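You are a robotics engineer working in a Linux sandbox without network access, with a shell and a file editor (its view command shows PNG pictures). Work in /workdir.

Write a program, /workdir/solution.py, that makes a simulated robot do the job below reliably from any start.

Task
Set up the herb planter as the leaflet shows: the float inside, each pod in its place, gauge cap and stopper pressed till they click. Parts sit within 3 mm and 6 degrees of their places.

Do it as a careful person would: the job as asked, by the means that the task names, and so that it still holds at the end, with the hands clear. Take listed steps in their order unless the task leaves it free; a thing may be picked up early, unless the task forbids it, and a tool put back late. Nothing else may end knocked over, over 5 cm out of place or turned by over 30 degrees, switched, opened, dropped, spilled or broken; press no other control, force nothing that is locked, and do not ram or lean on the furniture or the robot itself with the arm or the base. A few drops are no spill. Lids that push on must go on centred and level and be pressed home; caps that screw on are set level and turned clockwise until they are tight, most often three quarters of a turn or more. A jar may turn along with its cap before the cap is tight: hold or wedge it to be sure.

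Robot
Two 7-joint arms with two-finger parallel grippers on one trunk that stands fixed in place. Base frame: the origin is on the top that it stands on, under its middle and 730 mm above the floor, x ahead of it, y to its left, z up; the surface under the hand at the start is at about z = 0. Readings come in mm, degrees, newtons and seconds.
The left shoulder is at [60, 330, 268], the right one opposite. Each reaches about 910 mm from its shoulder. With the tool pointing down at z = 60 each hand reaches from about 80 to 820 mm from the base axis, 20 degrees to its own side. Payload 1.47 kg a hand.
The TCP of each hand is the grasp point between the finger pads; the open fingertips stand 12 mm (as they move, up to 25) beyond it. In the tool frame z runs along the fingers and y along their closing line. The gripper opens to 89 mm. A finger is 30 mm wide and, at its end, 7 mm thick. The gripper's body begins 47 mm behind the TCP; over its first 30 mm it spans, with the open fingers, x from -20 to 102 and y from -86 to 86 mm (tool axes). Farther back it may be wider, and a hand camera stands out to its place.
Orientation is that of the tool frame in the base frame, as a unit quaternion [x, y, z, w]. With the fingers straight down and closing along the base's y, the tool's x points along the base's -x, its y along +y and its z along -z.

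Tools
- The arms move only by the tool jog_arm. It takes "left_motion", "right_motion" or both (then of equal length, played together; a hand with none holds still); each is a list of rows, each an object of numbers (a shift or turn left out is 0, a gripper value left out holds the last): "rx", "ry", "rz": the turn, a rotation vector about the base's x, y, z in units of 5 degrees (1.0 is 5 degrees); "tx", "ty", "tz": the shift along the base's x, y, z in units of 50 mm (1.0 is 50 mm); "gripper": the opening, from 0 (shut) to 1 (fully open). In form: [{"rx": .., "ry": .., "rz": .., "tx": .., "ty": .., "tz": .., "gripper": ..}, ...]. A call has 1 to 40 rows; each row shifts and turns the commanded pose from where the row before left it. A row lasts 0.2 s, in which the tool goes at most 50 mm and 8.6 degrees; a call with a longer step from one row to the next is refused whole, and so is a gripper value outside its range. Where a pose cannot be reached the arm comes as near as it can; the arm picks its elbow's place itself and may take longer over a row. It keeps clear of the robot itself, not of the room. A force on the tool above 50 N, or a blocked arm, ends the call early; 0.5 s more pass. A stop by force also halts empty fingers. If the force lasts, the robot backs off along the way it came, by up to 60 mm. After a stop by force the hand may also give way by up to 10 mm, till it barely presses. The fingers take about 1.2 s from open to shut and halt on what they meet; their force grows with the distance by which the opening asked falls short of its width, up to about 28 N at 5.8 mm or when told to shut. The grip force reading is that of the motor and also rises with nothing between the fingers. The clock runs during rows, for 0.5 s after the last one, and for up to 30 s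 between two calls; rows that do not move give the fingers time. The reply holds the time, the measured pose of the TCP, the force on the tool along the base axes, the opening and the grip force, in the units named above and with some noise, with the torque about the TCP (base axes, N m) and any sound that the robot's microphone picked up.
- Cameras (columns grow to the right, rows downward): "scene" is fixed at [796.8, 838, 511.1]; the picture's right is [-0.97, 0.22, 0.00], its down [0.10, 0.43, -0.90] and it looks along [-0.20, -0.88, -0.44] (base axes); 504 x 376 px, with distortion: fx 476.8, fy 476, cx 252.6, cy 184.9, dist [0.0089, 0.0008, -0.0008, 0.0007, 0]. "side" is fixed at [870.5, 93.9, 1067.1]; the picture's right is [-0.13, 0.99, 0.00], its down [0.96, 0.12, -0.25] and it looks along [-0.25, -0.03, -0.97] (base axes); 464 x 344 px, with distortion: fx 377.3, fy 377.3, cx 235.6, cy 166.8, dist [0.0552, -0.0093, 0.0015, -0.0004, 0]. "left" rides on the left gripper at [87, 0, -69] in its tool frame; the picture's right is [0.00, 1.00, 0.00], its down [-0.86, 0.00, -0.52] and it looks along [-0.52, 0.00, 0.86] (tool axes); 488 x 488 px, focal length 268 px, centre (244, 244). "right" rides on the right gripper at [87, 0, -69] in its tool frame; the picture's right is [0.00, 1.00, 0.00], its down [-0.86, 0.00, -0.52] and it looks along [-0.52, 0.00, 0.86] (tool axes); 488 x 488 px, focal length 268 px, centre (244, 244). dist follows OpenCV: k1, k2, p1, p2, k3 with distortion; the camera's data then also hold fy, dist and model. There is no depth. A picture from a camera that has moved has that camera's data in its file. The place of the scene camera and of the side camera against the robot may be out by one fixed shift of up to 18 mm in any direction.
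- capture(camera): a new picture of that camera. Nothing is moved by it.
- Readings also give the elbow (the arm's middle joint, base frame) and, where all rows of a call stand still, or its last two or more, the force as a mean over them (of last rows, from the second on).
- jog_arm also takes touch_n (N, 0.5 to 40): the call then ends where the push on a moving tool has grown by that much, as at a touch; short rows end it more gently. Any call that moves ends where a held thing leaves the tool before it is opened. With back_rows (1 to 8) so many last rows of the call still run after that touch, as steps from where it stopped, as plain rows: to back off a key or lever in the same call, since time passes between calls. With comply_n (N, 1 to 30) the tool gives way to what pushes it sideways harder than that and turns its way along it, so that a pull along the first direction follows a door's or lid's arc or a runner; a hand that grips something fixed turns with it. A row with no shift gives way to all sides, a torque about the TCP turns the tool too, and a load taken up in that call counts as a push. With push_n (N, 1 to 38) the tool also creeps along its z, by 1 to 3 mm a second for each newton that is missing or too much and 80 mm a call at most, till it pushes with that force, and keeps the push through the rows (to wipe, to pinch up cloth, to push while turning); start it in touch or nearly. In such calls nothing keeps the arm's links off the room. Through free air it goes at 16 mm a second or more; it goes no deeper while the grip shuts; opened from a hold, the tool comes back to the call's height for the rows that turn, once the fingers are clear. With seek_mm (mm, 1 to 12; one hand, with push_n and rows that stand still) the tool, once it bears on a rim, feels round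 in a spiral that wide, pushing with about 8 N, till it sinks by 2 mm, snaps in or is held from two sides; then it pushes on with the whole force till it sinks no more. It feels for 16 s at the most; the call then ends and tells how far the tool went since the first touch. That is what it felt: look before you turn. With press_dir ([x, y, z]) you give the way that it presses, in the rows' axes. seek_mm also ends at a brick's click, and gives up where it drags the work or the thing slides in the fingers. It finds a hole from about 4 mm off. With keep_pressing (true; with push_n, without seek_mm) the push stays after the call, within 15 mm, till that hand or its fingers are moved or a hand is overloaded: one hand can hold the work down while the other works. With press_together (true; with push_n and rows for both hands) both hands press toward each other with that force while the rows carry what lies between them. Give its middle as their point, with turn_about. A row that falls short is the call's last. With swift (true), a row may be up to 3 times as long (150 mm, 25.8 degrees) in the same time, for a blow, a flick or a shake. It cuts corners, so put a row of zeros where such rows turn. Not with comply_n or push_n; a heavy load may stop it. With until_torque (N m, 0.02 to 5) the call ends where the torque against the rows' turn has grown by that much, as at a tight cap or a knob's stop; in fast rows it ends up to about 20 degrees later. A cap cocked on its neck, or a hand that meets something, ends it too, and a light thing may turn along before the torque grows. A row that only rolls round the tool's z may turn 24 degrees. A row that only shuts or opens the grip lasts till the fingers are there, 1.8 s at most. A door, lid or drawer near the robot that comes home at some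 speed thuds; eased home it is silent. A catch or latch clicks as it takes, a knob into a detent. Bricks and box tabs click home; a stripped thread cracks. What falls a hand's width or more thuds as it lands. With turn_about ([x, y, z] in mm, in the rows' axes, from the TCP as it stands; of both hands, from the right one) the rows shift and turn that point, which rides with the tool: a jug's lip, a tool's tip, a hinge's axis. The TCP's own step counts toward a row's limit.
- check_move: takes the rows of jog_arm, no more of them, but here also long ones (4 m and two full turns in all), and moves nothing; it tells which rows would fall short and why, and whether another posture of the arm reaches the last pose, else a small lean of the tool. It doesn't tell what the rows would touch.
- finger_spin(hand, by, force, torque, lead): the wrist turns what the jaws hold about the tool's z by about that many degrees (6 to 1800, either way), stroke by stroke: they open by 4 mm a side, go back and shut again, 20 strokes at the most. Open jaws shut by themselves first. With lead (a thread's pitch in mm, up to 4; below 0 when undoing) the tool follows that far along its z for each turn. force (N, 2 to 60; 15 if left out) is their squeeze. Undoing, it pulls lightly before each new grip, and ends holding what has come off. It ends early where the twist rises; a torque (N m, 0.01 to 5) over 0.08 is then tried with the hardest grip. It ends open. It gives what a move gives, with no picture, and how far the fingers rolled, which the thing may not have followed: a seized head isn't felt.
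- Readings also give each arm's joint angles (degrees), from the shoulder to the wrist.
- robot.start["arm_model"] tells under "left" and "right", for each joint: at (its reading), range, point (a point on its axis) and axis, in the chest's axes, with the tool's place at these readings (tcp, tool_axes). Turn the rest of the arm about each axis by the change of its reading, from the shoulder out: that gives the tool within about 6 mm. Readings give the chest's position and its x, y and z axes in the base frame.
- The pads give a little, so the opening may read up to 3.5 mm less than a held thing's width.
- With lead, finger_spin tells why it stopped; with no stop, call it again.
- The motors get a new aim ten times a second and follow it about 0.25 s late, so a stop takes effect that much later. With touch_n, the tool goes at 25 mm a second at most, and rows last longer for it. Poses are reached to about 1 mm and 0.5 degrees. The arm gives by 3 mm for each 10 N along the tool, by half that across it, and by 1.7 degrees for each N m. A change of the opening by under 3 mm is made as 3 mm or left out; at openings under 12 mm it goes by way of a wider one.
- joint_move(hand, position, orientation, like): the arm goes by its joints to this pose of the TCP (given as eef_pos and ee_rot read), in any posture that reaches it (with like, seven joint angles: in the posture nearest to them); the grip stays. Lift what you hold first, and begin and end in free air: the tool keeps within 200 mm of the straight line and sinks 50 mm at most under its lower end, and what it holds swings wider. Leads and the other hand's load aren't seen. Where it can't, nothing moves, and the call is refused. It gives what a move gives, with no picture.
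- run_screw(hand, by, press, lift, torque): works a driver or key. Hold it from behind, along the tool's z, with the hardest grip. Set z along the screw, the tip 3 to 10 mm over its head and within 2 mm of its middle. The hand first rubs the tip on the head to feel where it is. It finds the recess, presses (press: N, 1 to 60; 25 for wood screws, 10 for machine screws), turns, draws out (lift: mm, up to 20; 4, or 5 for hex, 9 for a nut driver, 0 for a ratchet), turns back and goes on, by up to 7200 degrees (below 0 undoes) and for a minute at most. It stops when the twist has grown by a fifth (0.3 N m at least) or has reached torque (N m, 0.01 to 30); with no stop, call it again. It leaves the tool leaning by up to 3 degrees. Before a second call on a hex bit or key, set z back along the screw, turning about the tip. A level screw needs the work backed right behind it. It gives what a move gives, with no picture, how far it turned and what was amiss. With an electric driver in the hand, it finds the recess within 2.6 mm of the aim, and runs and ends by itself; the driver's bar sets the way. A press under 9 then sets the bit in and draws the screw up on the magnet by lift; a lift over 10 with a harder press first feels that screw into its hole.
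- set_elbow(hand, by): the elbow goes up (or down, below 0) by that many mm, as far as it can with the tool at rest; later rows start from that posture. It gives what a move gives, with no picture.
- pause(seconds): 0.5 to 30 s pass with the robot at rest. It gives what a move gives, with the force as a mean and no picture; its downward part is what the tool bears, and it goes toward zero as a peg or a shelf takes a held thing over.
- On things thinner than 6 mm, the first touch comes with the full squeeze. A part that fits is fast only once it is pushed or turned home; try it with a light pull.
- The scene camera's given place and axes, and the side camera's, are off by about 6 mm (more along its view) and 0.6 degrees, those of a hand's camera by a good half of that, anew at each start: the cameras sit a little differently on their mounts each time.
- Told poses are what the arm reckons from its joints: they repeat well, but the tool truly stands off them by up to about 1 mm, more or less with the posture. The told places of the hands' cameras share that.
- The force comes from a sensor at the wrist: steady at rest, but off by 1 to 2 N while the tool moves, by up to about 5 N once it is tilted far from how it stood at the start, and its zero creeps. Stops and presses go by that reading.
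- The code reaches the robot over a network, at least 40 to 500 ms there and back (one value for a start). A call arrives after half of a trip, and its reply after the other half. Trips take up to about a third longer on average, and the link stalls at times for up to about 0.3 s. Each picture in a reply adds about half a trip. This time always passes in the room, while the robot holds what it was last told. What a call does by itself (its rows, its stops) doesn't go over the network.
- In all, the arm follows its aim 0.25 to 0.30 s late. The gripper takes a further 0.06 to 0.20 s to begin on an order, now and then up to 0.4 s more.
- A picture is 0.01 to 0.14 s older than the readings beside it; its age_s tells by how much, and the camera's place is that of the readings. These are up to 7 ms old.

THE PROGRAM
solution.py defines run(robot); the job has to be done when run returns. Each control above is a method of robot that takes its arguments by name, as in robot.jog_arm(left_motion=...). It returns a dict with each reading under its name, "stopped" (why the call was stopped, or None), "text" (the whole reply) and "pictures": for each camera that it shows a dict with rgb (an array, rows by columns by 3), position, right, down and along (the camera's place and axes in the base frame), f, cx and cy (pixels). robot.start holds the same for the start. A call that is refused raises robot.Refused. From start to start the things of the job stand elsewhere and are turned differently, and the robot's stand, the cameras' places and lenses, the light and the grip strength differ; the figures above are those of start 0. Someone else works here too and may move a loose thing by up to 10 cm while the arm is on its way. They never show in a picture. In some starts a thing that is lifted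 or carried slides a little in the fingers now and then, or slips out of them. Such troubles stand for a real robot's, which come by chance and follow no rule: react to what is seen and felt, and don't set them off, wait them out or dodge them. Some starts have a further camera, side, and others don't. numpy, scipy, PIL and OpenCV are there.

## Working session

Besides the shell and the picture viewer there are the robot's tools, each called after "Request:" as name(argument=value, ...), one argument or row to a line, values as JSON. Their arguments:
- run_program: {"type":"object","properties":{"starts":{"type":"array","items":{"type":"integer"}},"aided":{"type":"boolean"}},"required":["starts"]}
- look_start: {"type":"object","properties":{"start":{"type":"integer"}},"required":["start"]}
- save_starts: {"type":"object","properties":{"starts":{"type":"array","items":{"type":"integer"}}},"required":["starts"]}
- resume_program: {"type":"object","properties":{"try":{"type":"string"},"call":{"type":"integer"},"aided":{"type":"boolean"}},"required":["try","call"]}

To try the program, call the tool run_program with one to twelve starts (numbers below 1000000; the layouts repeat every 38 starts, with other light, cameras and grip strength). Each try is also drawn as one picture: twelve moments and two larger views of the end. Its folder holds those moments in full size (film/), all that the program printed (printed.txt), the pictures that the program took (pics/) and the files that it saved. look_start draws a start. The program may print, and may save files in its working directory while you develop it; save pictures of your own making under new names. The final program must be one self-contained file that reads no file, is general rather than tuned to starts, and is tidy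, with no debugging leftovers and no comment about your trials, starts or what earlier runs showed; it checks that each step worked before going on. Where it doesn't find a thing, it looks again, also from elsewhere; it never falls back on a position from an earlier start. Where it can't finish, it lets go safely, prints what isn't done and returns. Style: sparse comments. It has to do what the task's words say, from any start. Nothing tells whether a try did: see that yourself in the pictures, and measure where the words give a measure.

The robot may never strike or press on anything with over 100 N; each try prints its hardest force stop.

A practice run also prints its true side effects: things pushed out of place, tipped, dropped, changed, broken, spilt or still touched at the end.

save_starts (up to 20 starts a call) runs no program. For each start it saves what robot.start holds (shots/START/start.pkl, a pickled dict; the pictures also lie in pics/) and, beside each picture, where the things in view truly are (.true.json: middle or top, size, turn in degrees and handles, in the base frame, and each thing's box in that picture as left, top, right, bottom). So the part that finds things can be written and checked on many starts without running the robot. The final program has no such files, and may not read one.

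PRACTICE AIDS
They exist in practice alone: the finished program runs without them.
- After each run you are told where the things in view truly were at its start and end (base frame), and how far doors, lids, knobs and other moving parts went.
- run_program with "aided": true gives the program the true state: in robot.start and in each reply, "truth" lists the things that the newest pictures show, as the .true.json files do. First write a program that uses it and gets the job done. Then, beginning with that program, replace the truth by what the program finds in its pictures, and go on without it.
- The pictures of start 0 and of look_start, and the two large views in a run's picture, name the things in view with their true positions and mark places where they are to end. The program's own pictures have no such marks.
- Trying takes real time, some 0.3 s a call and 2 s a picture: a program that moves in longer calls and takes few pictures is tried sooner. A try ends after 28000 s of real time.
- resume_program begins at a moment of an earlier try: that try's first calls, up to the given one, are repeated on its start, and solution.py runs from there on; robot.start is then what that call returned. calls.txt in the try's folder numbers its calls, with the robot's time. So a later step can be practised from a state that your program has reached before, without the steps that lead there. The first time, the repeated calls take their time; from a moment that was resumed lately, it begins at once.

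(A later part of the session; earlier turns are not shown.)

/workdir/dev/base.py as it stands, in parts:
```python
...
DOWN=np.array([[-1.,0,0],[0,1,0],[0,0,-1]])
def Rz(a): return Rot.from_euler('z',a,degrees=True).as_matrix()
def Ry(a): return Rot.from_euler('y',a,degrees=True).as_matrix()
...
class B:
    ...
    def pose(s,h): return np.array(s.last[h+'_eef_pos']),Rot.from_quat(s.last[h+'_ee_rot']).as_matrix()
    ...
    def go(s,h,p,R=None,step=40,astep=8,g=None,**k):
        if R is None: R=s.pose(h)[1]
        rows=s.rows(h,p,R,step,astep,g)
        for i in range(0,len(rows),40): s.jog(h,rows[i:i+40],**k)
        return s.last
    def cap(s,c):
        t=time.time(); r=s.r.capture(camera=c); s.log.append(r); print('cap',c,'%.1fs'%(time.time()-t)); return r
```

Request:
run_program(
  starts=[0],
  aided=true,
)

```text
start 0: the program ran to its end; ended at 14 s after 17 calls; force stops 0; side effects: none; picture: runs/004_start0/film.png
truly, at the start (base frame, mm): level float middle [689.0, 38.0, 48.0], turned -155.0 degrees; green planter deck middle [645.0, -290.0, 18.0], turned 90.0 degrees; black net pot middle [544.0, -418.0, 36.0], turned -39.0 degrees; purple basil pod middle [688.0, 155.0, 47.0], turned 174.0 degrees; clear dome middle [605.0, -9.0, 34.0], turned 114.0 degrees; black net pot middle [495.0, -317.0, 36.0], turned 90.0 degrees; yellow mint pod middle [514.0, 391.0, 47.0], turned 173.0 degrees; clear dome middle [547.0, 209.0, 34.0], turned -13.0 degrees; black net pot middle [537.0, -222.0, 36.0], turned 169.0 degrees; orange thyme pod middle [635.0, 87.0, 47.0], turned -60.0 degrees; clear dome middle [633.0, 327.0, 34.0], turned -97.0 degrees; gauge cap middle [733.0, 141.0, 21.0], turned -1.0 degrees; blue filler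 stopper middle [684.0, 206.0, 19.0], turned -83.0 degrees; white planter tank middle [495.0, -25.0, 38.0], turned 90.0 degrees; herb planter leaflet middle [217.0, -29.0, 133.0], turned 106.0 degrees; brown potting mat middle [585.0, -25.0, 12.0], turned 90.0 degrees
truly, at the end (base frame, mm): level float middle [689.0, 38.0, 48.0], turned -155.0 degrees; green planter deck middle [645.0, -290.0, 18.0], turned 90.0 degrees; black net pot middle [544.0, -418.0, 36.0], turned -39.0 degrees; purple basil pod middle [688.0, 155.0, 47.0], turned 174.0 degrees; clear dome middle [605.0, -9.0, 34.0], turned 114.0 degrees; black net pot middle [495.0, -317.0, 36.0], turned 90.0 degrees; yellow mint pod middle [514.0, 391.0, 47.0], turned 173.0 degrees; clear dome middle [547.0, 209.0, 34.0], turned -13.0 degrees; black net pot middle [537.0, -222.0, 36.0], turned 169.0 degrees; orange thyme pod middle [635.0, 87.0, 47.0], turned -60.0 degrees; clear dome middle [633.0, 327.0, 34.0], turned -97.0 degrees; gauge cap middle [733.0, 141.0, 21.0], turned -1.0 degrees; blue filler stopper middle [684.0, 206.0, 19.0], turned -83.0 degrees; white planter tank middle [495.0, -25.0, 38.0], turned 90.0 degrees; brown potting mat middle [585.0, -25.0, 12.0], turned 90.0 degrees; herb planter leaflet middle [217.0, -29.0, 133.0], turned 106.0 degrees
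 173.0, 'tilt': 0, 'foot_top_z': [8.0, 86.0]}, {'name': 'clear dome', 'centre': [547.0, 209.0, 34.0], 'size': [51.0, 51.0, 51.0], 'yaw': -13.0, 'tilt': 0, 'foot_top_z': [8.0, 59.0]}, {'name': 'black net pot', 'centre': [537.0, -222.0, 36.0], 'size': [54.0, 54.0, 55.0], 'yaw': 169.0, 'tilt': 0, 'foot_top_z': [8.0, 63.0]}, {'name': 'orange thyme pod', 'centre': [635.0, 87.0, 47.0], 'size': [33.0, 33.0, 78.0], 'yaw': -60.0, 'tilt': 0, 'foot_top_z': [8.0, 86.0]}, {'name': 'clear dome', 'centre': [633.0, 327.0, 34.0], 'size': [51.0, 51.0, 51.0], 'yaw': -97.0, 'tilt': 0, 'foot_top_z': [8.0, 59.0]}, {'name': 'gauge cap', 'centre': [733.0, 141.0, 21.0], 'size': [26.0, 26.0, 34.0], 'yaw': -1.0, 'tilt': 90, 'foot_top_z': [8.0, 34.0]}, {'name': 'blue filler stopper', 'centre': [684.0, 206.0, 19.0], 'size': [30.0, 30.0, 21.0], 'yaw': -83.0, 'tilt': 0, 'foot_top_z': [8.0, 29.0]}, {'name': 'white planter tank', 'centre': [495.0, -25.0, 38.0], 'size': [270.0, 100.0, 60.0], 'yaw': 90.0, 'tilt': 0, 'foot_top_z': [8.0, 68.0]}, {'name': 'brown potting mat', 'centre': [585.0, -25.0, 12.0], 'size': [840.0, 330.0, 24.0], 'yaw': 90.0, 'tilt': 0, 'foot_top_z': [0.0, 24.0]}, {'name': 'herb planter leaflet', 'centre': [217.0, -29.0, 133.0], 'size': [420.0, 193.0, 265.0], 'yaw': 106.0, 'tilt': 0, 'foot_top_z': [0.0, 265.0]}], 'pictures': {}}
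right t 6.8 [514.3, -99.1, 329.9] [-0.558, 0.83, 0.002, 0.0] F [-0.1, -0.2, -0.1] w 88.8 0.0 [-16.0, 85.6, 135.9, 85.9, -87.7, 135.9, -175.1] None [] 2.3s
right t 8.5 [514.3, -99.1, 329.9] [-0.558, 0.83, 0.002, 0.0] F [0.0, -0.2, -0.1] w 88.8 0.0 [-16.0, 85.6, 135.9, 85.9, -87.7, 135.9, -175.1] None [] 1.2s
right t 9.4 [514.3, -99.1, 329.9] [-0.558, 0.83, 0.002, 0.0] F [0.0, -0.3, 0.0] w 88.8 0.1 [-16.0, 85.6, 135.9, 85.9, -87.7, 135.9, -175.1] None [] 0.6s
cap right 0.5s
right t 10.5 [514.3, -99.1, 329.9] [-0.558, 0.83, 0.002, 0.0] F [0.0, -0.2, 0.0] w 88.8 0.1 [-16.0, 85.6, 135.9, 85.9, -87.7, 135.9, -175.1] None [] 0.7s
cap right 0.4s
right t 11.6 [514.3, -99.0, 328.7] [-0.562, 0.827, 0.005, -0.003] F [0.0, 0.0, 0.0] w 88.8 0.0 [-15.9, 85.7, 135.9, 85.5, -87.5, 135.9, -175.6] None [] 0.7s
cap right 0.5s
right t 12.7 [514.3, -99.1, 328.8] [-0.562, 0.827, 0.006, -0.003] F [0.0, -0.1, 0.0] w 88.8 0.1 [-15.9, 85.7, 135.9, 85.5, -87.5, 135.9, -175.6] None [] 0.7s
cap right 0.6s
right t 13.8 [514.3, -99.1, 328.8] [-0.562, 0.827, 0.006, -0.003] F [0.1, 0.0, 0.0] w 88.8 0.1 [-15.9, 85.7, 135.9, 85.5, -87.5, 135.9, -175.6] None [] 0.6s
cap right 0.4s
```

```bash
cd /workdir; ls -R runs/004_start0 | head -50; cut -c1-900 runs/004_start0/printed.txt | head -60; cat runs/004_start0/calls.txt | cut -c1-200
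```

```text
runs/004_start0:
calls.txt
film
film.png
pics
printed.txt
solution.py

runs/004_start0/film:
00_0s.png
01_0s.png
02_7s.png
03_7s.png
04_7s.png
05_7s.png
06_13s.png
07_13s.png
08_13s.png
09_13s.png
10_14s.png
11_14s.png

runs/004_start0/pics:
000_left.json
000_left.png
000_right.json
000_right.png
000_scene.json
000_scene.png
000_side.json
000_side.png
002_right.json
002_right.png
010_right.json
010_right.png
012_right.json
012_right.png
014_right.json
014_right.png
017_right.json
017_right.png
019_right.json
019_right.png
/workdir/runs/004_start0 ['.link', 'solution.py', 'printed.txt', 'pics'] ['Refused', 'start']
right t 1.5 [560.3, -99.7, 329.7] [0.001, 1.0, -0.002, -0.003] F [-0.1, 0.0, -0.1] w 88.8 0.1 [36.2, 15.5, -14.0, 81.1, 3.7, 84.2, -157.6] None [] 0.9s
t: 1.5
left_eef_pos: [395.8, 318.4, 276.0]
left_ee_rot: [0.001, 1.0, 0.001, 0.001]
left_wrist_force: [-0.1, 0.0, 0.0]
left_ft_torque: [0.0, -0.01, 0.0]
left_gripper_width: 88.8
left_gripper_force: 0.1
left_joint angles: [74.7, -53.7, -50.6, 132.1, -38.6, 89.0, -140.3]
left_elbow: [42.0, 549.0, 468.0]
right_eef_pos: [560.3, -99.7, 329.7]
right_ee_rot: [0.001, 1.0, -0.002, -0.003]
right_wrist_force: [-0.1, 0.0, -0.1]
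right_ft_torque: [-0.01, -0.01, 0.0]
right_gripper_width: 88.8
right_gripper_force: 0.1
right_joint angles: [36.2, 15.5, -14.0, 81.1, 3.7, 84.2, -157.6]
right_elbow: [170.0, -264.8, 537.0]
right joints allow a turn about the tool's z of: [360.0, -20.0]
chest position: [0.0, -0.2, 268.0]
chest axes: [[1.0, 0.0, 0.0], [0.0, 1.0, 0.0], [0.0, 0.0, 1.0]]
dict_keys(['stopped', 'text', 't', 'left_eef_pos', 'left_ee_rot', 'left_wrist_force', 'left_ft_torque', 'left_gripper_width', 'left_gripper_force', 'left_joint angles', 'left_elbow', 'right_eef_pos', 'right_ee_rot', 'right_wrist_force', 'right_ft_torque', 'right_gripper_width', 'right_gripper_force', 'right_joint angles', 'right_elbow', "right joints allow a turn about the tool's z of", 'chest position', 'chest axes', 'truth', 'pictures'])
cap right 0.5s
taken
dict_keys(['stopped', 'text', 'taken', 'truth', 'pictures'])
left t 2.8 [450.2, 330.3, 330.3] [0.0, 1.0, 0.0, -0.001] F [0.4, 0.3, -0.1] w 88.8 0.0 [82.4, -44.7, -56.4, 115.0, -35.9, 93.1, -146.8] None [] 0.7s
{'stopped': None, 'text': 'right hand would fall short: row 1 (row 1: joint 7 at its end (1 is at the shoulder); short by 0.0 mm and 90.0 degrees; another posture of the arm reaches the last pose)', 'right hand would fall short': 'row 1 (row 1: joint 7 at its end (1 is at the shoulder); short by 0.0 mm and 90.0 degrees; another posture of the arm reaches the last pose)', 'truth': [{'name': 'level float', 'centre': [689.0, 38.0, 48.0], 'size': [24.0, 24.0, 80.0], 'yaw': -155.0, 'tilt': 0, 'foot_top_z': [8.0, 88.0]}, {'name': 'green planter deck', 'centre': [645.0, -290.0, 18.0], 'size': [270.0, 100.0, 20.0], 'yaw': 90.0, 'tilt': 0, 'foot_top_z': [8.0, 28.0]}, {'name': 'black net pot', 'centre': [544.0, -418.0, 36.0], 'size': [54.0, 54.0, 55.0], 'yaw': -39.0, 'tilt':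 0, 'foot_top_z': [8.0, 63.0]}, {'name': 'purple basil pod', 'centre': [688.0, 155.0, 47.0], 'size': [33.0, 33.0, 78.0], 'yaw
{'stopped': None, 'text': 'every row is in reach', 'every row is in reach': '', 'truth': [{'name': 'level float', 'centre': [689.0, 38.0, 48.0], 'size': [24.0, 24.0, 80.0], 'yaw': -155.0, 'tilt': 0, 'foot_top_z': [8.0, 88.0]}, {'name': 'green planter deck', 'centre': [645.0, -290.0, 18.0], 'size': [270.0, 100.0, 20.0], 'yaw': 90.0, 'tilt': 0, 'foot_top_z': [8.0, 28.0]}, {'name': 'black net pot', 'centre': [544.0, -418.0, 36.0], 'size': [54.0, 54.0, 55.0], 'yaw': -39.0, 'tilt': 0, 'foot_top_z': [8.0, 63.0]}, {'name': 'purple basil pod', 'centre': [688.0, 155.0, 47.0], 'size': [33.0, 33.0, 78.0], 'yaw': 174.0, 'tilt': 0, 'foot_top_z': [8.0, 86.0]}, {'name': 'clear dome', 'centre': [605.0, -9.0, 34.0], 'size': [51.0, 51.0, 51.0], 'yaw': 114.0, 'tilt': 0, 'foot_top_z': [8.0, 59.0]}, {'name': 'black net pot', 'centre': [495.0, -317.0, 36.0], 'size': [54.0, 54.0, 55.0], 'yaw': 90.0, 'tilt': 0,
right t 6.8 [514.3, -99.1, 329.9] [-0.558, 0.83, 0.002, 0.0] F [-0.1, -0.2, -0.1] w 88.8 0.0 [-16.0, 85.6, 135.9, 85.9, -87.7, 135.9, -175.1] None [] 2.3s
right t 8.5 [514.3, -99.1, 329.9] [-0.558, 0.83, 0.002, 0.0] F [0.0, -0.2, -0.1] w 88.8 0.0 [-16.0, 85.6, 135.9, 85.9, -87.7, 135.9, -175.1] None [] 1.2s
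right t 9.4 [514.3, -99.1, 329.9] [-0.558, 0.83, 0.002, 0.0] F [0.0, -0.3, 0.0] w 88.8 0.1 [-16.0, 85.6, 135.9, 85.9, -87.7, 135.9, -175.1] None [] 0.6s
cap right 0.5s
right t 10.5 [514.3, -99.1, 329.9] [-0.558, 0.83, 0.002, 0.0] F [0.0, -0.2, 0.0] w 88.8 0.1 [-16.0, 85.6, 135.9, 85.9, -87.7, 135.9, -175.1] None [] 0.7s
cap right 0.4s
right t 11.6 [514.3, -99.0, 328.7] [-0.562, 0.827, 0.005, -0.003] F [0.0, 0.0, 0.0] w 88.8 0.0 [-15.9, 85.7, 135.9, 85.5, -87.5, 135.9, -175.6] None [] 0.7s
cap right 0.5s
right t 12.7 [514.3, -99.1, 328.8] [-0.562, 0.827, 0.006, -0.003] F [0.0, -0.1, 0.0] w 88.8 0.1 [-15.9, 85.7, 135.9, 85.5, -87.5, 135.9, -175.6] None [] 0.7s
cap right 0.6s
right t 13.8 [514.3, -99.1, 328.8] [-0.562, 0.827, 0.006, -0.003] F [0.1, 0.0, 0.0] w 88.8 0.1 [-15.9, 85.7, 135.9, 85.5, -87.5, 135.9, -175.6] None [] 0.6s
cap right 0.4s
1 1.5 s jog_arm
2 1.6 s capture
3 2.8 s jog_arm
4 2.9 s check_move
5 3.1 s check_move
6 6.8 s jog_arm
7 8.5 s jog_arm
8 9.4 s jog_arm
9 9.6 s capture
10 10.5 s jog_arm
11 10.7 s capture
12 11.6 s jog_arm
13 11.8 s capture
14 12.7 s jog_arm
15 12.9 s capture
16 13.8 s jog_arm
17 14.0 s capture
```

```bash
cd /workdir; cat > dev/kin.py <<'E'
class Kin:
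    def __init__(s,model,origin):
        s.at=np.radians(model['at']); s.lim=np.radians(model['range'])
        s.pt=np.array(model['point'])+origin; s.ax=np.array(model['axis']); s.ax/=np.linalg.norm(s.ax,axis=1)[:,None]
        s.tcp=np.array(model['tcp'])+origin; s.R0=Rot.from_matrix(np.array(model['tool_axes']).T).as_matrix()
        s.K=np.array([np.cross(np.eye(3),a) for a in s.ax]); s.K2=s.K@s.K
    def fk(s,q):
        q=np.atleast_2d(q); d=q-s.at; n=len(q)
        R=np.tile(np.eye(3),(n,1,1)); t=np.zeros((n,3)); P=[];A=[]
        for i in range(7):
            p=R@s.pt[i]+t; P.append(p); A.append(R@s.ax[i])
            R=R@(np.eye(3)+np.sin(d[:,i,None,None])*s.K[i]+(1-np.cos(d[:,i,None,None]))*s.K2[i])
            t=p-R@s.pt[i]
        return R@s.tcp+t,R@s.R0,np.stack(P,1),np.stack(A,1)
    def ik(s,p,R,q,it=40):
        q=np.atleast_2d(q).copy()
        for k in range(it):
            p0,R0,P,A=s.fk(q)
            e=np.c_[(p-p0)/300,Rot.from_matrix(R@R0.transpose(0,2,1)).as_rotvec()]
            J=np.concatenate([np.cross(A,p0[:,None]-P)/300,A],2).transpose(0,2,1)
            dq=(J.transpose(0,2,1)@np.linalg.solve(J@J.transpose(0,2,1)+1e-4*np.eye(6),e[...,None]))[...,0]
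            q+=dq*np.minimum(1,0.2/np.maximum(1e-9,abs(dq).max(1)))[:,None]
        return q,np.linalg.norm(e,axis=1)
E
cat > tmp/k.py <<'E'
exec(open('dev/base.py').read()); exec(open('dev/kin.py').read())
np.set_printoptions(precision=1,suppress=True,linewidth=150)
s=pickle.load(open('shots/0/start.pkl','rb'))
for h in ('left','right'):
    k=Kin(s['arm_model'][h],np.array(s['chest position']))
    p,R,P,A=k.fk(np.zeros(7)); print(h,p,R,P,np.round(A,2),sep='\n')
print(k.fk(np.radians([36.2, 15.5, -14.0, 81.1, 3.7, 84.2, -157.6]))[0], k.fk(np.radians([-16.0, 85.6, 135.9, 85.9, -87.7, 135.9, -175.1]))[0])
print(np.degrees(k.ik(np.array([560.3,-99.7,329.7]),DOWN,k.at)[0]))
k=Kin(s['arm_model']['left'],np.array(s['chest position']))
print(np.degrees(k.ik(np.array([450,330,330]),DOWN,k.at)[0]))
for i in range(38):
    s=pickle.load(open(f'shots/{i}/start.pkl','rb')); print(i,s['left_joint angles'],s['right_joint angles'])
E
python3 tmp/k.py
```

```text
left
[[ -41.   329.8 1150.3]]
[[[-1. -0. -0.]
  [ 0. -1. -0.]
  [-0. -0.  1.]]]
[[[  60.   329.8  268. ]
  [  60.   329.8  268. ]
  [  60.1  329.8  561. ]
  [ 112.5  329.8  561. ]
  [  35.   329.8  903.6]
  [  35.   329.8  903.6]
  [ -41.   329.8 1000.5]]]
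[[[ 0.  0. -1.]
  [ 0.  1.  0.]
  [-0. -0. -1.]
  [ 0.  1. -0.]
  [-0. -0. -1.]
  [ 0.  1. -0.]
  [ 0.  0. -1.]]]
right
[[ -41.  -330.2 1150.3]]
[[[-1.  0.  0.]
  [-0. -1. -0.]
  [ 0. -0.  1.]]]
[[[  60.  -330.2  268. ]
  [  60.  -330.2  268. ]
  [  60.  -330.2  561.1]
  [ 112.5 -330.2  561. ]
  [  35.  -330.2  903.5]
  [  35.  -330.2  903.5]
  [ -41.  -330.2 1000.5]]]
[[[ 0.  0.  1.]
  [ 0.  1.  0.]
  [ 0.  0.  1.]
  [ 0.  1. -0.]
  [ 0. -0.  1.]
  [-0.  1.  0.]
  [ 0. -0.  1.]]]
[[ 560.1 -100.2  329.7]] [[514.5 -99.7 329.9]]
[[  37.4   15.3  -15.4   81.5    4.    83.7 -157.9]]
[[  82.7  -45.2  -56.4  115.1  -36.3   93.2 -146.4]]
0 [74.7, -53.7, -50.6, 132.1, -38.6, 89.0, -140.3] [41.1, -7.1, -12.0, 118.0, -1.8, 69.2, -150.1]
1 [84.0, -36.2, -48.6, 121.2, -26.4, 85.2, -136.0] [-52.2, -15.7, 16.2, 122.5, 4.5, 72.7, 142.0]
2 [82.6, -50.9, -42.2, 120.7, -32.1, 99.8, -133.1] [21.6, 2.0, 8.4, 94.8, -0.3, 83.2, -149.9]
3 [49.7, -35.9, -28.4, 129.9, -16.4, 82.9, -151.9] [37.5, -7.0, 4.1, 113.8, 0.6, 73.1, -138.4]
4 [79.1, -52.3, -43.9, 128.4, -33.3, 93.8, -133.9] [40.7, -12.9, -2.2, 115.1, -0.5, 77.8, -141.4]
5 [72.0, -46.4, -42.8, 131.6, -29.5, 86.5, -138.4] [28.3, 7.9, 11.7, 90.6, -1.6, 81.6, -139.9]
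6 [36.8, -25.0, -16.5, 127.4, -7.1, 76.7, -156.7] [57.5, -24.8, -19.9, 116.7, -8.2, 86.8, -140.1]
7 [51.5, -21.2, -42.9, 123.8, -15.0, 72.8, -165.1] [37.6, -11.3, 1.3, 118.0, 0.2, 73.4, -141.1]
8 [78.4, -56.9, -42.4, 129.5, -34.7, 97.4, -133.1] [37.0, -12.2, 1.5, 114.9, 0.3, 77.3, -141.6]
9 [78.5, -60.4, -41.0, 129.7, -35.5, 100.8, -132.5] [36.8, -6.8, -7.8, 117.9, -1.0, 68.8, -150.7]
10 [52.8, -30.2, -28.7, 123.4, -14.0, 83.8, -150.9] [36.1, -10.2, 3.4, 109.6, 0.6, 80.5, -140.6]
11 [62.2, -35.9, -25.0, 125.8, -14.4, 87.6, -137.8] [59.6, -22.0, -20.8, 115.9, -7.6, 84.8, -139.1]
12 [51.6, -32.4, -28.1, 123.8, -14.6, 85.6, -151.6] [29.2, 1.5, 5.4, 107.5, -0.2, 71.1, -145.3]
13 [83.0, -42.6, -45.9, 121.1, -29.1, 91.2, -134.9] [55.1, -19.9, -17.0, 117.0, -5.7, 82.2, -140.2]
14 [43.1, -37.2, -33.2, 132.8, -19.6, 80.1, -161.0] [37.4, -8.2, 3.5, 108.1, 0.5, 80.1, -139.3]
15 [60.3, -35.9, -50.6, 124.2, -27.2, 81.5, -160.0] [30.9, 10.5, 10.9, 85.7, -2.0, 84.0, -138.2]
16 [-52.9, -37.4, 34.0, 129.1, 20.0, 83.6, 153.0] [0.6, 18.7, 33.6, 74.0, -10.2, 90.2, -147.2]
17 [36.1, -26.3, -16.3, 125.5, -7.4, 80.1, -157.4] [52.3, -18.1, -14.2, 112.0, -4.3, 85.5, -140.9]
18 [81.6, -43.7, -46.6, 125.5, -30.4, 88.1, -134.7] [48.1, -16.4, -10.2, 116.7, -3.0, 79.5, -141.1]
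19 [66.4, -45.0, -36.7, 125.3, -25.1, 93.1, -142.8] [40.7, -7.4, -11.5, 116.3, -1.6, 71.0, -150.2]
20 [81.4, -48.9, -44.6, 125.2, -32.1, 93.4, -133.7] [25.8, -3.0, 5.5, 112.3, 0.3, 70.7, -148.8]
21 [80.5, -47.8, -46.0, 128.1, -32.4, 89.4, -134.0] [35.9, -10.6, 3.4, 113.7, 0.6, 76.8, -140.9]
22 [-67.2, -18.6, 37.2, 109.5, 11.2, 85.5, 147.7] [8.2, 14.2, 29.5, 80.5, -7.0, 87.3, -142.6]
23 [-48.6, -6.8, 34.2, 114.2, 4.1, 71.4, 164.2] [25.7, 15.7, 15.7, 79.9, -4.2, 85.0, -138.7]
24 [81.3, -44.2, -46.8, 126.3, -30.6, 87.7, -134.6] [36.7, -12.1, 1.4, 108.0, 0.3, 84.0, -141.8]
25 [-54.7, -17.1, 41.5, 116.9, 11.6, 76.4, 162.6] [1.8, 11.7, 30.1, 98.4, -6.1, 71.6, -146.7]
26 [51.5, -32.7, -28.1, 124.2, -14.7, 85.5, -151.5] [27.2, 3.4, 9.0, 92.5, -0.5, 84.2, -143.7]
27 [-60.8, -19.9, 33.2, 124.5, 11.2, 72.8, 147.4] [23.6, 4.0, 12.9, 106.5, -1.1, 69.6, -143.2]
28 [66.5, -49.3, -46.0, 123.7, -33.1, 94.4, -150.3] [25.2, 4.5, 12.0, 103.5, -0.9, 72.1, -142.6]
29 [69.7, -30.7, -43.0, 130.7, -21.2, 73.9, -142.8] [42.7, -12.6, -3.9, 109.4, -0.9, 83.2, -141.0]
30 [60.3, -41.9, -45.3, 131.1, -28.6, 82.2, -152.5] [11.6, 21.4, 27.0, 82.7, -9.8, 78.3, -141.0]
31 [-57.9, -35.5, 44.6, 126.1, 24.3, 81.6, 157.0] [39.1, -12.5, -0.6, 114.6, -0.1, 77.9, -141.4]
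32 [69.1, -41.5, -41.4, 131.0, -26.2, 83.5, -141.2] [46.0, -15.8, -8.1, 119.3, -2.4, 76.3, -141.3]
33 [65.8, -43.9, -37.0, 126.3, -24.6, 91.1, -143.2] [37.5, -12.1, 1.2, 115.0, 0.3, 77.1, -141.5]
34 [-45.7, -35.0, 23.7, 131.4, 13.5, 81.5, 152.1] [28.8, 10.6, 12.8, 98.9, -2.4, 70.8, -137.9]
35 [-60.9, -18.9, 41.5, 122.7, 13.1, 72.1, 155.0] [13.9, 11.2, 23.6, 88.4, -4.5, 81.4, -142.2]
36 [79.5, -47.3, -47.6, 131.5, -33.0, 85.5, -134.1] [35.3, -10.4, 4.1, 117.7, 0.8, 72.7, -141.0]
37 [-57.0, -33.5, 48.2, 129.4, 25.1, 75.9, 159.4] [42.4, -13.4, -4.0, 111.9, -0.9, 81.5, -141.3]
```

```bash
cd /workdir; cat > dev/util.py <<'E'
CAMP=np.array([87.,0,-69]); CAMZ=np.array([-0.5175,0,0.8557])
class Bot(B):
    def __init__(s,robot):
        B.__init__(s,robot); st=robot.start
        s.k={h:Kin(st['arm_model'][h],np.array(st['chest position'])) for h in('left','right')}
    def post(s,h,p,R):
        k=s.k[h]; sg=1 if h=='right' else -1; d=p[:2]-k.pt[0,:2]; az=np.arctan2(d[1],d[0])
        q0=np.array([[sg*az,.5,0,1.4,0,1.2,j] for j in(-2,0,2)])
        q,e=k.ik(np.array(p,float),R,q0,80); q=(q+np.pi)%(2*np.pi)-np.pi
        ok=(e<2e-3)&(q>k.lim[:,0]+.03).all(1)&(q<k.lim[:,1]-.03).all(1)
        c=abs(q[:,2])+abs(q[:,4])*.3+1000*~ok
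        i=np.argmin(c); return np.degrees(q[i]) if ok[i] else None
    def jm(s,h,p,R):
        p=np.array(p,float); q=s.post(h,p,R)
        if q is None: print('no posture',p); return False
        t=time.time()
        try: s.last=s.r.joint_move(hand=h,position=[float(x) for x in p],orientation=[float(x) for x in Rot.from_matrix(R).as_quat()],like=[float(x) for x in q])
        except s.r.Refused as e: print('refused',e); return False
        l=s.last; print('jm',h,'t',l['t'],np.round(p,1),l[h+'_eef_pos'],np.round(q),l[h+'_joint angles'],l['stopped'],'%.1fs'%(time.time()-t)); return True
    def view(s,h,target,dist,R):
        p=np.array(target,float)-R@(CAMP+CAMZ*dist); return p
    def things(s,name): return [t for t in s.r.start['truth'] if name in t['name']]
E
cat > dev/e1.py <<'E'
def run(robot):
    b=Bot(robot)
    b.go('left',[450,330,330],DOWN)
    OUT=Rz(180)@DOWN
    b.jm('right',[560,-100,330],OUT)
    Rl=Rz(16)@Ry(22)@OUT
    for p in ([400,0,260],[320,-100,270],[280,70,270],[340,100,170],[390,-80,170]):
        b.go('right',p,Rl); b.cap('right')
    b.go('right',[560,-100,300],OUT)
    for n,i,d in (('tank',0,260),('deck',0,260),('deck',0,190),('net pot',2,190),('float',0,215)):
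        t=b.things(n)[i]
        for tilt in (0,20):
            R=Ry(tilt)@OUT if t['centre'][0]<600 else Rz(-90)@Ry(tilt)@OUT
            p=b.view('right',t['centre'],d+tilt*2,R); p[2]=max(p[2],125)
            b.go('right',[*b.pose('right')[0][:2],220]); 
            if b.jm('right',p+[0,0,60],R): b.go('right',p,R); b.cap('right')
    b.go('right',[500,-300,300])
    for n,i,d in (('purple',0,190),('dome',2,190),('gauge',0,190),('stopper',0,170)):
        t=b.things(n)[i]
        for tilt in (0,20):
            R=Rz(100)@Ry(tilt)@OUT
            p=b.view('left',t['centre'],d+tilt*2,R); p[2]=max(p[2],125)
            b.go('left',[*b.pose('left')[0][:2],220]); 
            if b.jm('left',p+[0,0,60],R): b.go('left',p,R); b.cap('left')
E
cat dev/base.py dev/kin.py dev/util.py dev/e1.py > solution.py
```

```text
(no output)
```

Request:
run_program(
  starts=[0],
  aided=true,
)

```text
start 0: the program ran to its end; ended at 95 s after 80 calls; force stops 0; side effects: none; picture: runs/005_start0/film.png
truly, at the start (base frame, mm): level float middle [689.0, 38.0, 48.0], turned -155.0 degrees; green planter deck middle [645.0, -290.0, 18.0], turned 90.0 degrees; black net pot middle [544.0, -418.0, 36.0], turned -39.0 degrees; purple basil pod middle [688.0, 155.0, 47.0], turned 174.0 degrees; clear dome middle [605.0, -9.0, 34.0], turned 114.0 degrees; black net pot middle [495.0, -317.0, 36.0], turned 90.0 degrees; yellow mint pod middle [514.0, 391.0, 47.0], turned 173.0 degrees; clear dome middle [547.0, 209.0, 34.0], turned -13.0 degrees; black net pot middle [537.0, -222.0, 36.0], turned 169.0 degrees; orange thyme pod middle [635.0, 87.0, 47.0], turned -60.0 degrees; clear dome middle [633.0, 327.0, 34.0], turned -97.0 degrees; gauge cap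 middle [733.0, 141.0, 21.0], turned -1.0 degrees; blue filler stopper middle [684.0, 206.0, 19.0], turned -83.0 degrees; white planter tank middle [495.0, -25.0, 38.0], turned 90.0 degrees; herb planter leaflet middle [217.0, -29.0, 133.0], turned 106.0 degrees; brown potting mat middle [585.0, -25.0, 12.0], turned 90.0 degrees
truly, at the end (base frame, mm): level float middle [689.0, 38.0, 48.0], turned -155.0 degrees; green planter deck middle [645.0, -290.0, 18.0], turned 90.0 degrees; black net pot middle [544.0, -418.0, 36.0], turned -39.0 degrees; purple basil pod middle [688.0, 155.0, 47.0], turned 174.0 degrees; clear dome middle [605.0, -9.0, 34.0], turned 114.0 degrees; black net pot middle [495.0, -317.0, 36.0], turned 90.0 degrees; yellow mint pod middle [514.0, 391.0, 47.0], turned 173.0 degrees; clear dome middle [547.0, 209.0, 34.0], turned -13.0 degrees; black net pot middle [537.0, -222.0, 36.0], turned 169.0 degrees; orange thyme pod middle [635.0, 87.0, 47.0], turned -60.0 degrees; clear dome middle [633.0, 327.0, 34.0], turned -97.0 degrees; gauge cap middle [733.0, 141.0, 21.0], turned -1.0 degrees; blue filler stopper middle [684.0, 206.0, 19.0], turned -83.0 degrees; brown potting mat middle [585.0, -25.0, 12.0], turned 90.0 degrees; white planter tank middle [495.0, -25.0, 38.0], turned 90.0 degrees; herb planter leaflet middle [217.0, -29.0, 133.0], turned 106.0 degrees
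 100.] [-1.8, 21.3, 1.2, 95.9, -0.4, 62.9, 99.7] None 1.5s
left t 73.1 [631.4, 339.5, 128.2] [0.645, 0.764, 0.0, 0.001] F [-0.2, -0.2, 0.3] w 88.8 0.1 [-1.8, 25.0, 0.9, 100.7, -0.3, 54.3, 98.9] None [] 1.3s
cap left 0.7s
left t 74.6 [630.5, 338.8, 219.5] [0.645, 0.764, -0.001, 0.001] F [-0.4, -0.4, -0.3] w 88.8 0.0 [-1.4, 19.7, 0.5, 92.8, -0.1, 67.4, 98.9] None [] 1.0s
jm left t 75.9 [620.2 399.7 203.1] [620.4, 399.8, 203.4] [-21.  20.   8.  97.  19.  66.  78.] [-20.1, 20.3, 6.6, 96.3, 19.4, 66.2, 77.7] None 1.0s
left t 77.0 [620.5, 398.9, 143.5] [0.634, 0.754, -0.112, 0.133] F [0.2, -0.1, 0.4] w 88.8 0.1 [-19.6, 24.0, 6.5, 101.0, 20.6, 58.1, 74.9] None [] 0.8s
cap left 0.5s
left t 78.3 [619.8, 398.7, 218.7] [0.633, 0.754, -0.111, 0.132] F [0.0, 0.3, -0.4] w 88.8 0.0 [-19.4, 19.4, 5.8, 95.0, 19.4, 68.3, 78.4] None [] 0.9s
jm left t 80.2 [731.  152.2 185. ] [731.0, 151.9, 184.6] [ 15.  54.  -0.  43.   0.  83. 115.] [15.1, 54.3, -0.4, 42.8, 0.2, 82.9, 115.0] None 1.7s
left t 81.5 [730.5, 152.9, 125.5] [0.645, 0.764, 0.0, 0.0] F [0.0, -0.2, -0.1] w 88.8 0.1 [15.1, 53.7, -0.5, 53.4, 0.4, 72.8, 114.3] None [] 1.0s
cap left 0.5s
left t 83.0 [731.0, 152.2, 220.3] [0.645, 0.764, 0.0, 0.001] F [-0.4, -0.2, 0.1] w 88.8 0.1 [15.0, 63.1, -1.1, 20.8, 1.0, 95.9, 114.4] None [] 0.9s
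jm left t 84.9 [720.2 213.7 190.1] [720.4, 213.9, 190.2] [-1. 38.  7. 72. 17. 65. 98.] [-0.6, 38.6, 6.8, 71.8, 16.7, 65.6, 98.2] None 1.3s
left t 86.0 [720.5, 213.2, 131.0] [0.633, 0.754, -0.112, 0.132] F [0.2, 0.0, 0.6] w 88.8 0.1 [-0.4, 41.6, 6.8, 76.6, 17.6, 58.2, 95.6] None [] 1.0s
cap left 0.5s
left t 87.7 [719.9, 213.1, 219.6] [0.633, 0.754, -0.112, 0.132] F [0.0, 0.0, 0.4] w 88.8 0.1 [-0.1, 37.8, 6.1, 68.4, 16.7, 69.7, 99.4] None [] 1.2s
jm left t 88.9 [683.8 207.  185. ] [683.5, 207.2, 186.0] [ 11.  35.   1.  75.  -0.  70. 111.] [11.5, 34.9, -0.7, 75.3, 0.6, 69.7, 110.8] None 1.0s
left t 90.2 [684.4, 207.4, 124.1] [0.642, 0.767, -0.002, 0.0] F [-0.1, 0.0, -0.1] w 88.8 0.1 [11.8, 38.3, -0.9, 80.0, 0.8, 61.9, 110.8] None [] 1.0s
cap left 0.6s
left t 91.7 [683.8, 206.4, 219.5] [0.642, 0.767, -0.002, 0.0] F [-0.1, -0.4, -0.3] w 88.8 0.1 [12.1, 34.7, -1.4, 70.1, 1.0, 75.4, 110.8] None [] 0.9s
jm left t 93.8 [673.9 263.3 185. ] [674.1, 263.0, 184.9] [-6. 28.  7. 89. 19. 61. 91.] [-6.3, 28.1, 7.8, 89.0, 18.4, 60.7, 91.7] None 1.3s
left t 94.8 [673.9, 262.7, 125.6] [0.633, 0.754, -0.112, 0.133] F [0.4, -0.2, 0.7] w 88.8 0.1 [-6.1, 32.0, 7.8, 93.0, 19.6, 53.1, 88.9] None [] 0.6s
cap left 0.5s
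```

```bash
cd /workdir; cat > dev/mont.py <<'E'
import sys,cv2,numpy as np,os
def mont(files,out,nc=3,sc=1.0,crop=None):
    t=[]
    for f in files:
        im=cv2.imread(f) if isinstance(f,str) else f
        if crop: im=im[crop[1]:crop[3],crop[0]:crop[2]]
        im=cv2.resize(im,None,fx=sc,fy=sc,interpolation=cv2.INTER_CUBIC if sc>1 else cv2.INTER_AREA)
        if isinstance(f,str): cv2.putText(im,os.path.basename(f)[:-4],(4,16),0,0.5,(0,255,0),1)
        t.append(im)
    H=max(i.shape[0] for i in t);W=max(i.shape[1] for i in t)
    t=[cv2.copyMakeBorder(i,0,H-i.shape[0],0,W-i.shape[1],0) for i in t]
    while len(t)%nc: t.append(t[0]*0)
    cv2.imwrite(out,np.vstack([np.hstack(t[i:i+nc]) for i in range(0,len(t),nc)]))
if __name__=='__main__':
    mont(sys.argv[4:],sys.argv[1],int(sys.argv[2]),float(sys.argv[3]))
E
ls runs/005_start0/pics/*.png | tr '\n' ' '; F=($(ls runs/005_start0/pics/*.png | grep -v /000)); python3 dev/mont.py tmp/a.png 2 1.7 ${F[@]:1:4};  python3 dev/mont.py tmp/b.png 4 1 ${F[@]:5}
```

```text
runs/005_start0/pics/000_left.png runs/005_start0/pics/000_right.png runs/005_start0/pics/000_scene.png runs/005_start0/pics/000_side.png runs/005_start0/pics/005_right.png runs/005_start0/pics/007_right.png runs/005_start0/pics/010_right.png runs/005_start0/pics/012_right.png runs/005_start0/pics/014_right.png runs/005_start0/pics/020_right.png runs/005_start0/pics/026_right.png runs/005_start0/pics/031_right.png runs/005_start0/pics/036_right.png runs/005_start0/pics/040_right.png runs/005_start0/pics/045_right.png runs/005_start0/pics/050_right.png runs/005_start0/pics/056_right.png runs/005_start0/pics/063_left.png runs/005_start0/pics/067_left.png runs/005_start0/pics/073_left.png runs/005_start0/pics/077_left.png runs/005_start0/pics/082_left.png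 runs/005_start0/pics/087_left.png runs/005_start0/pics/092_left.png runs/005_start0/pics/096_left.png 
```

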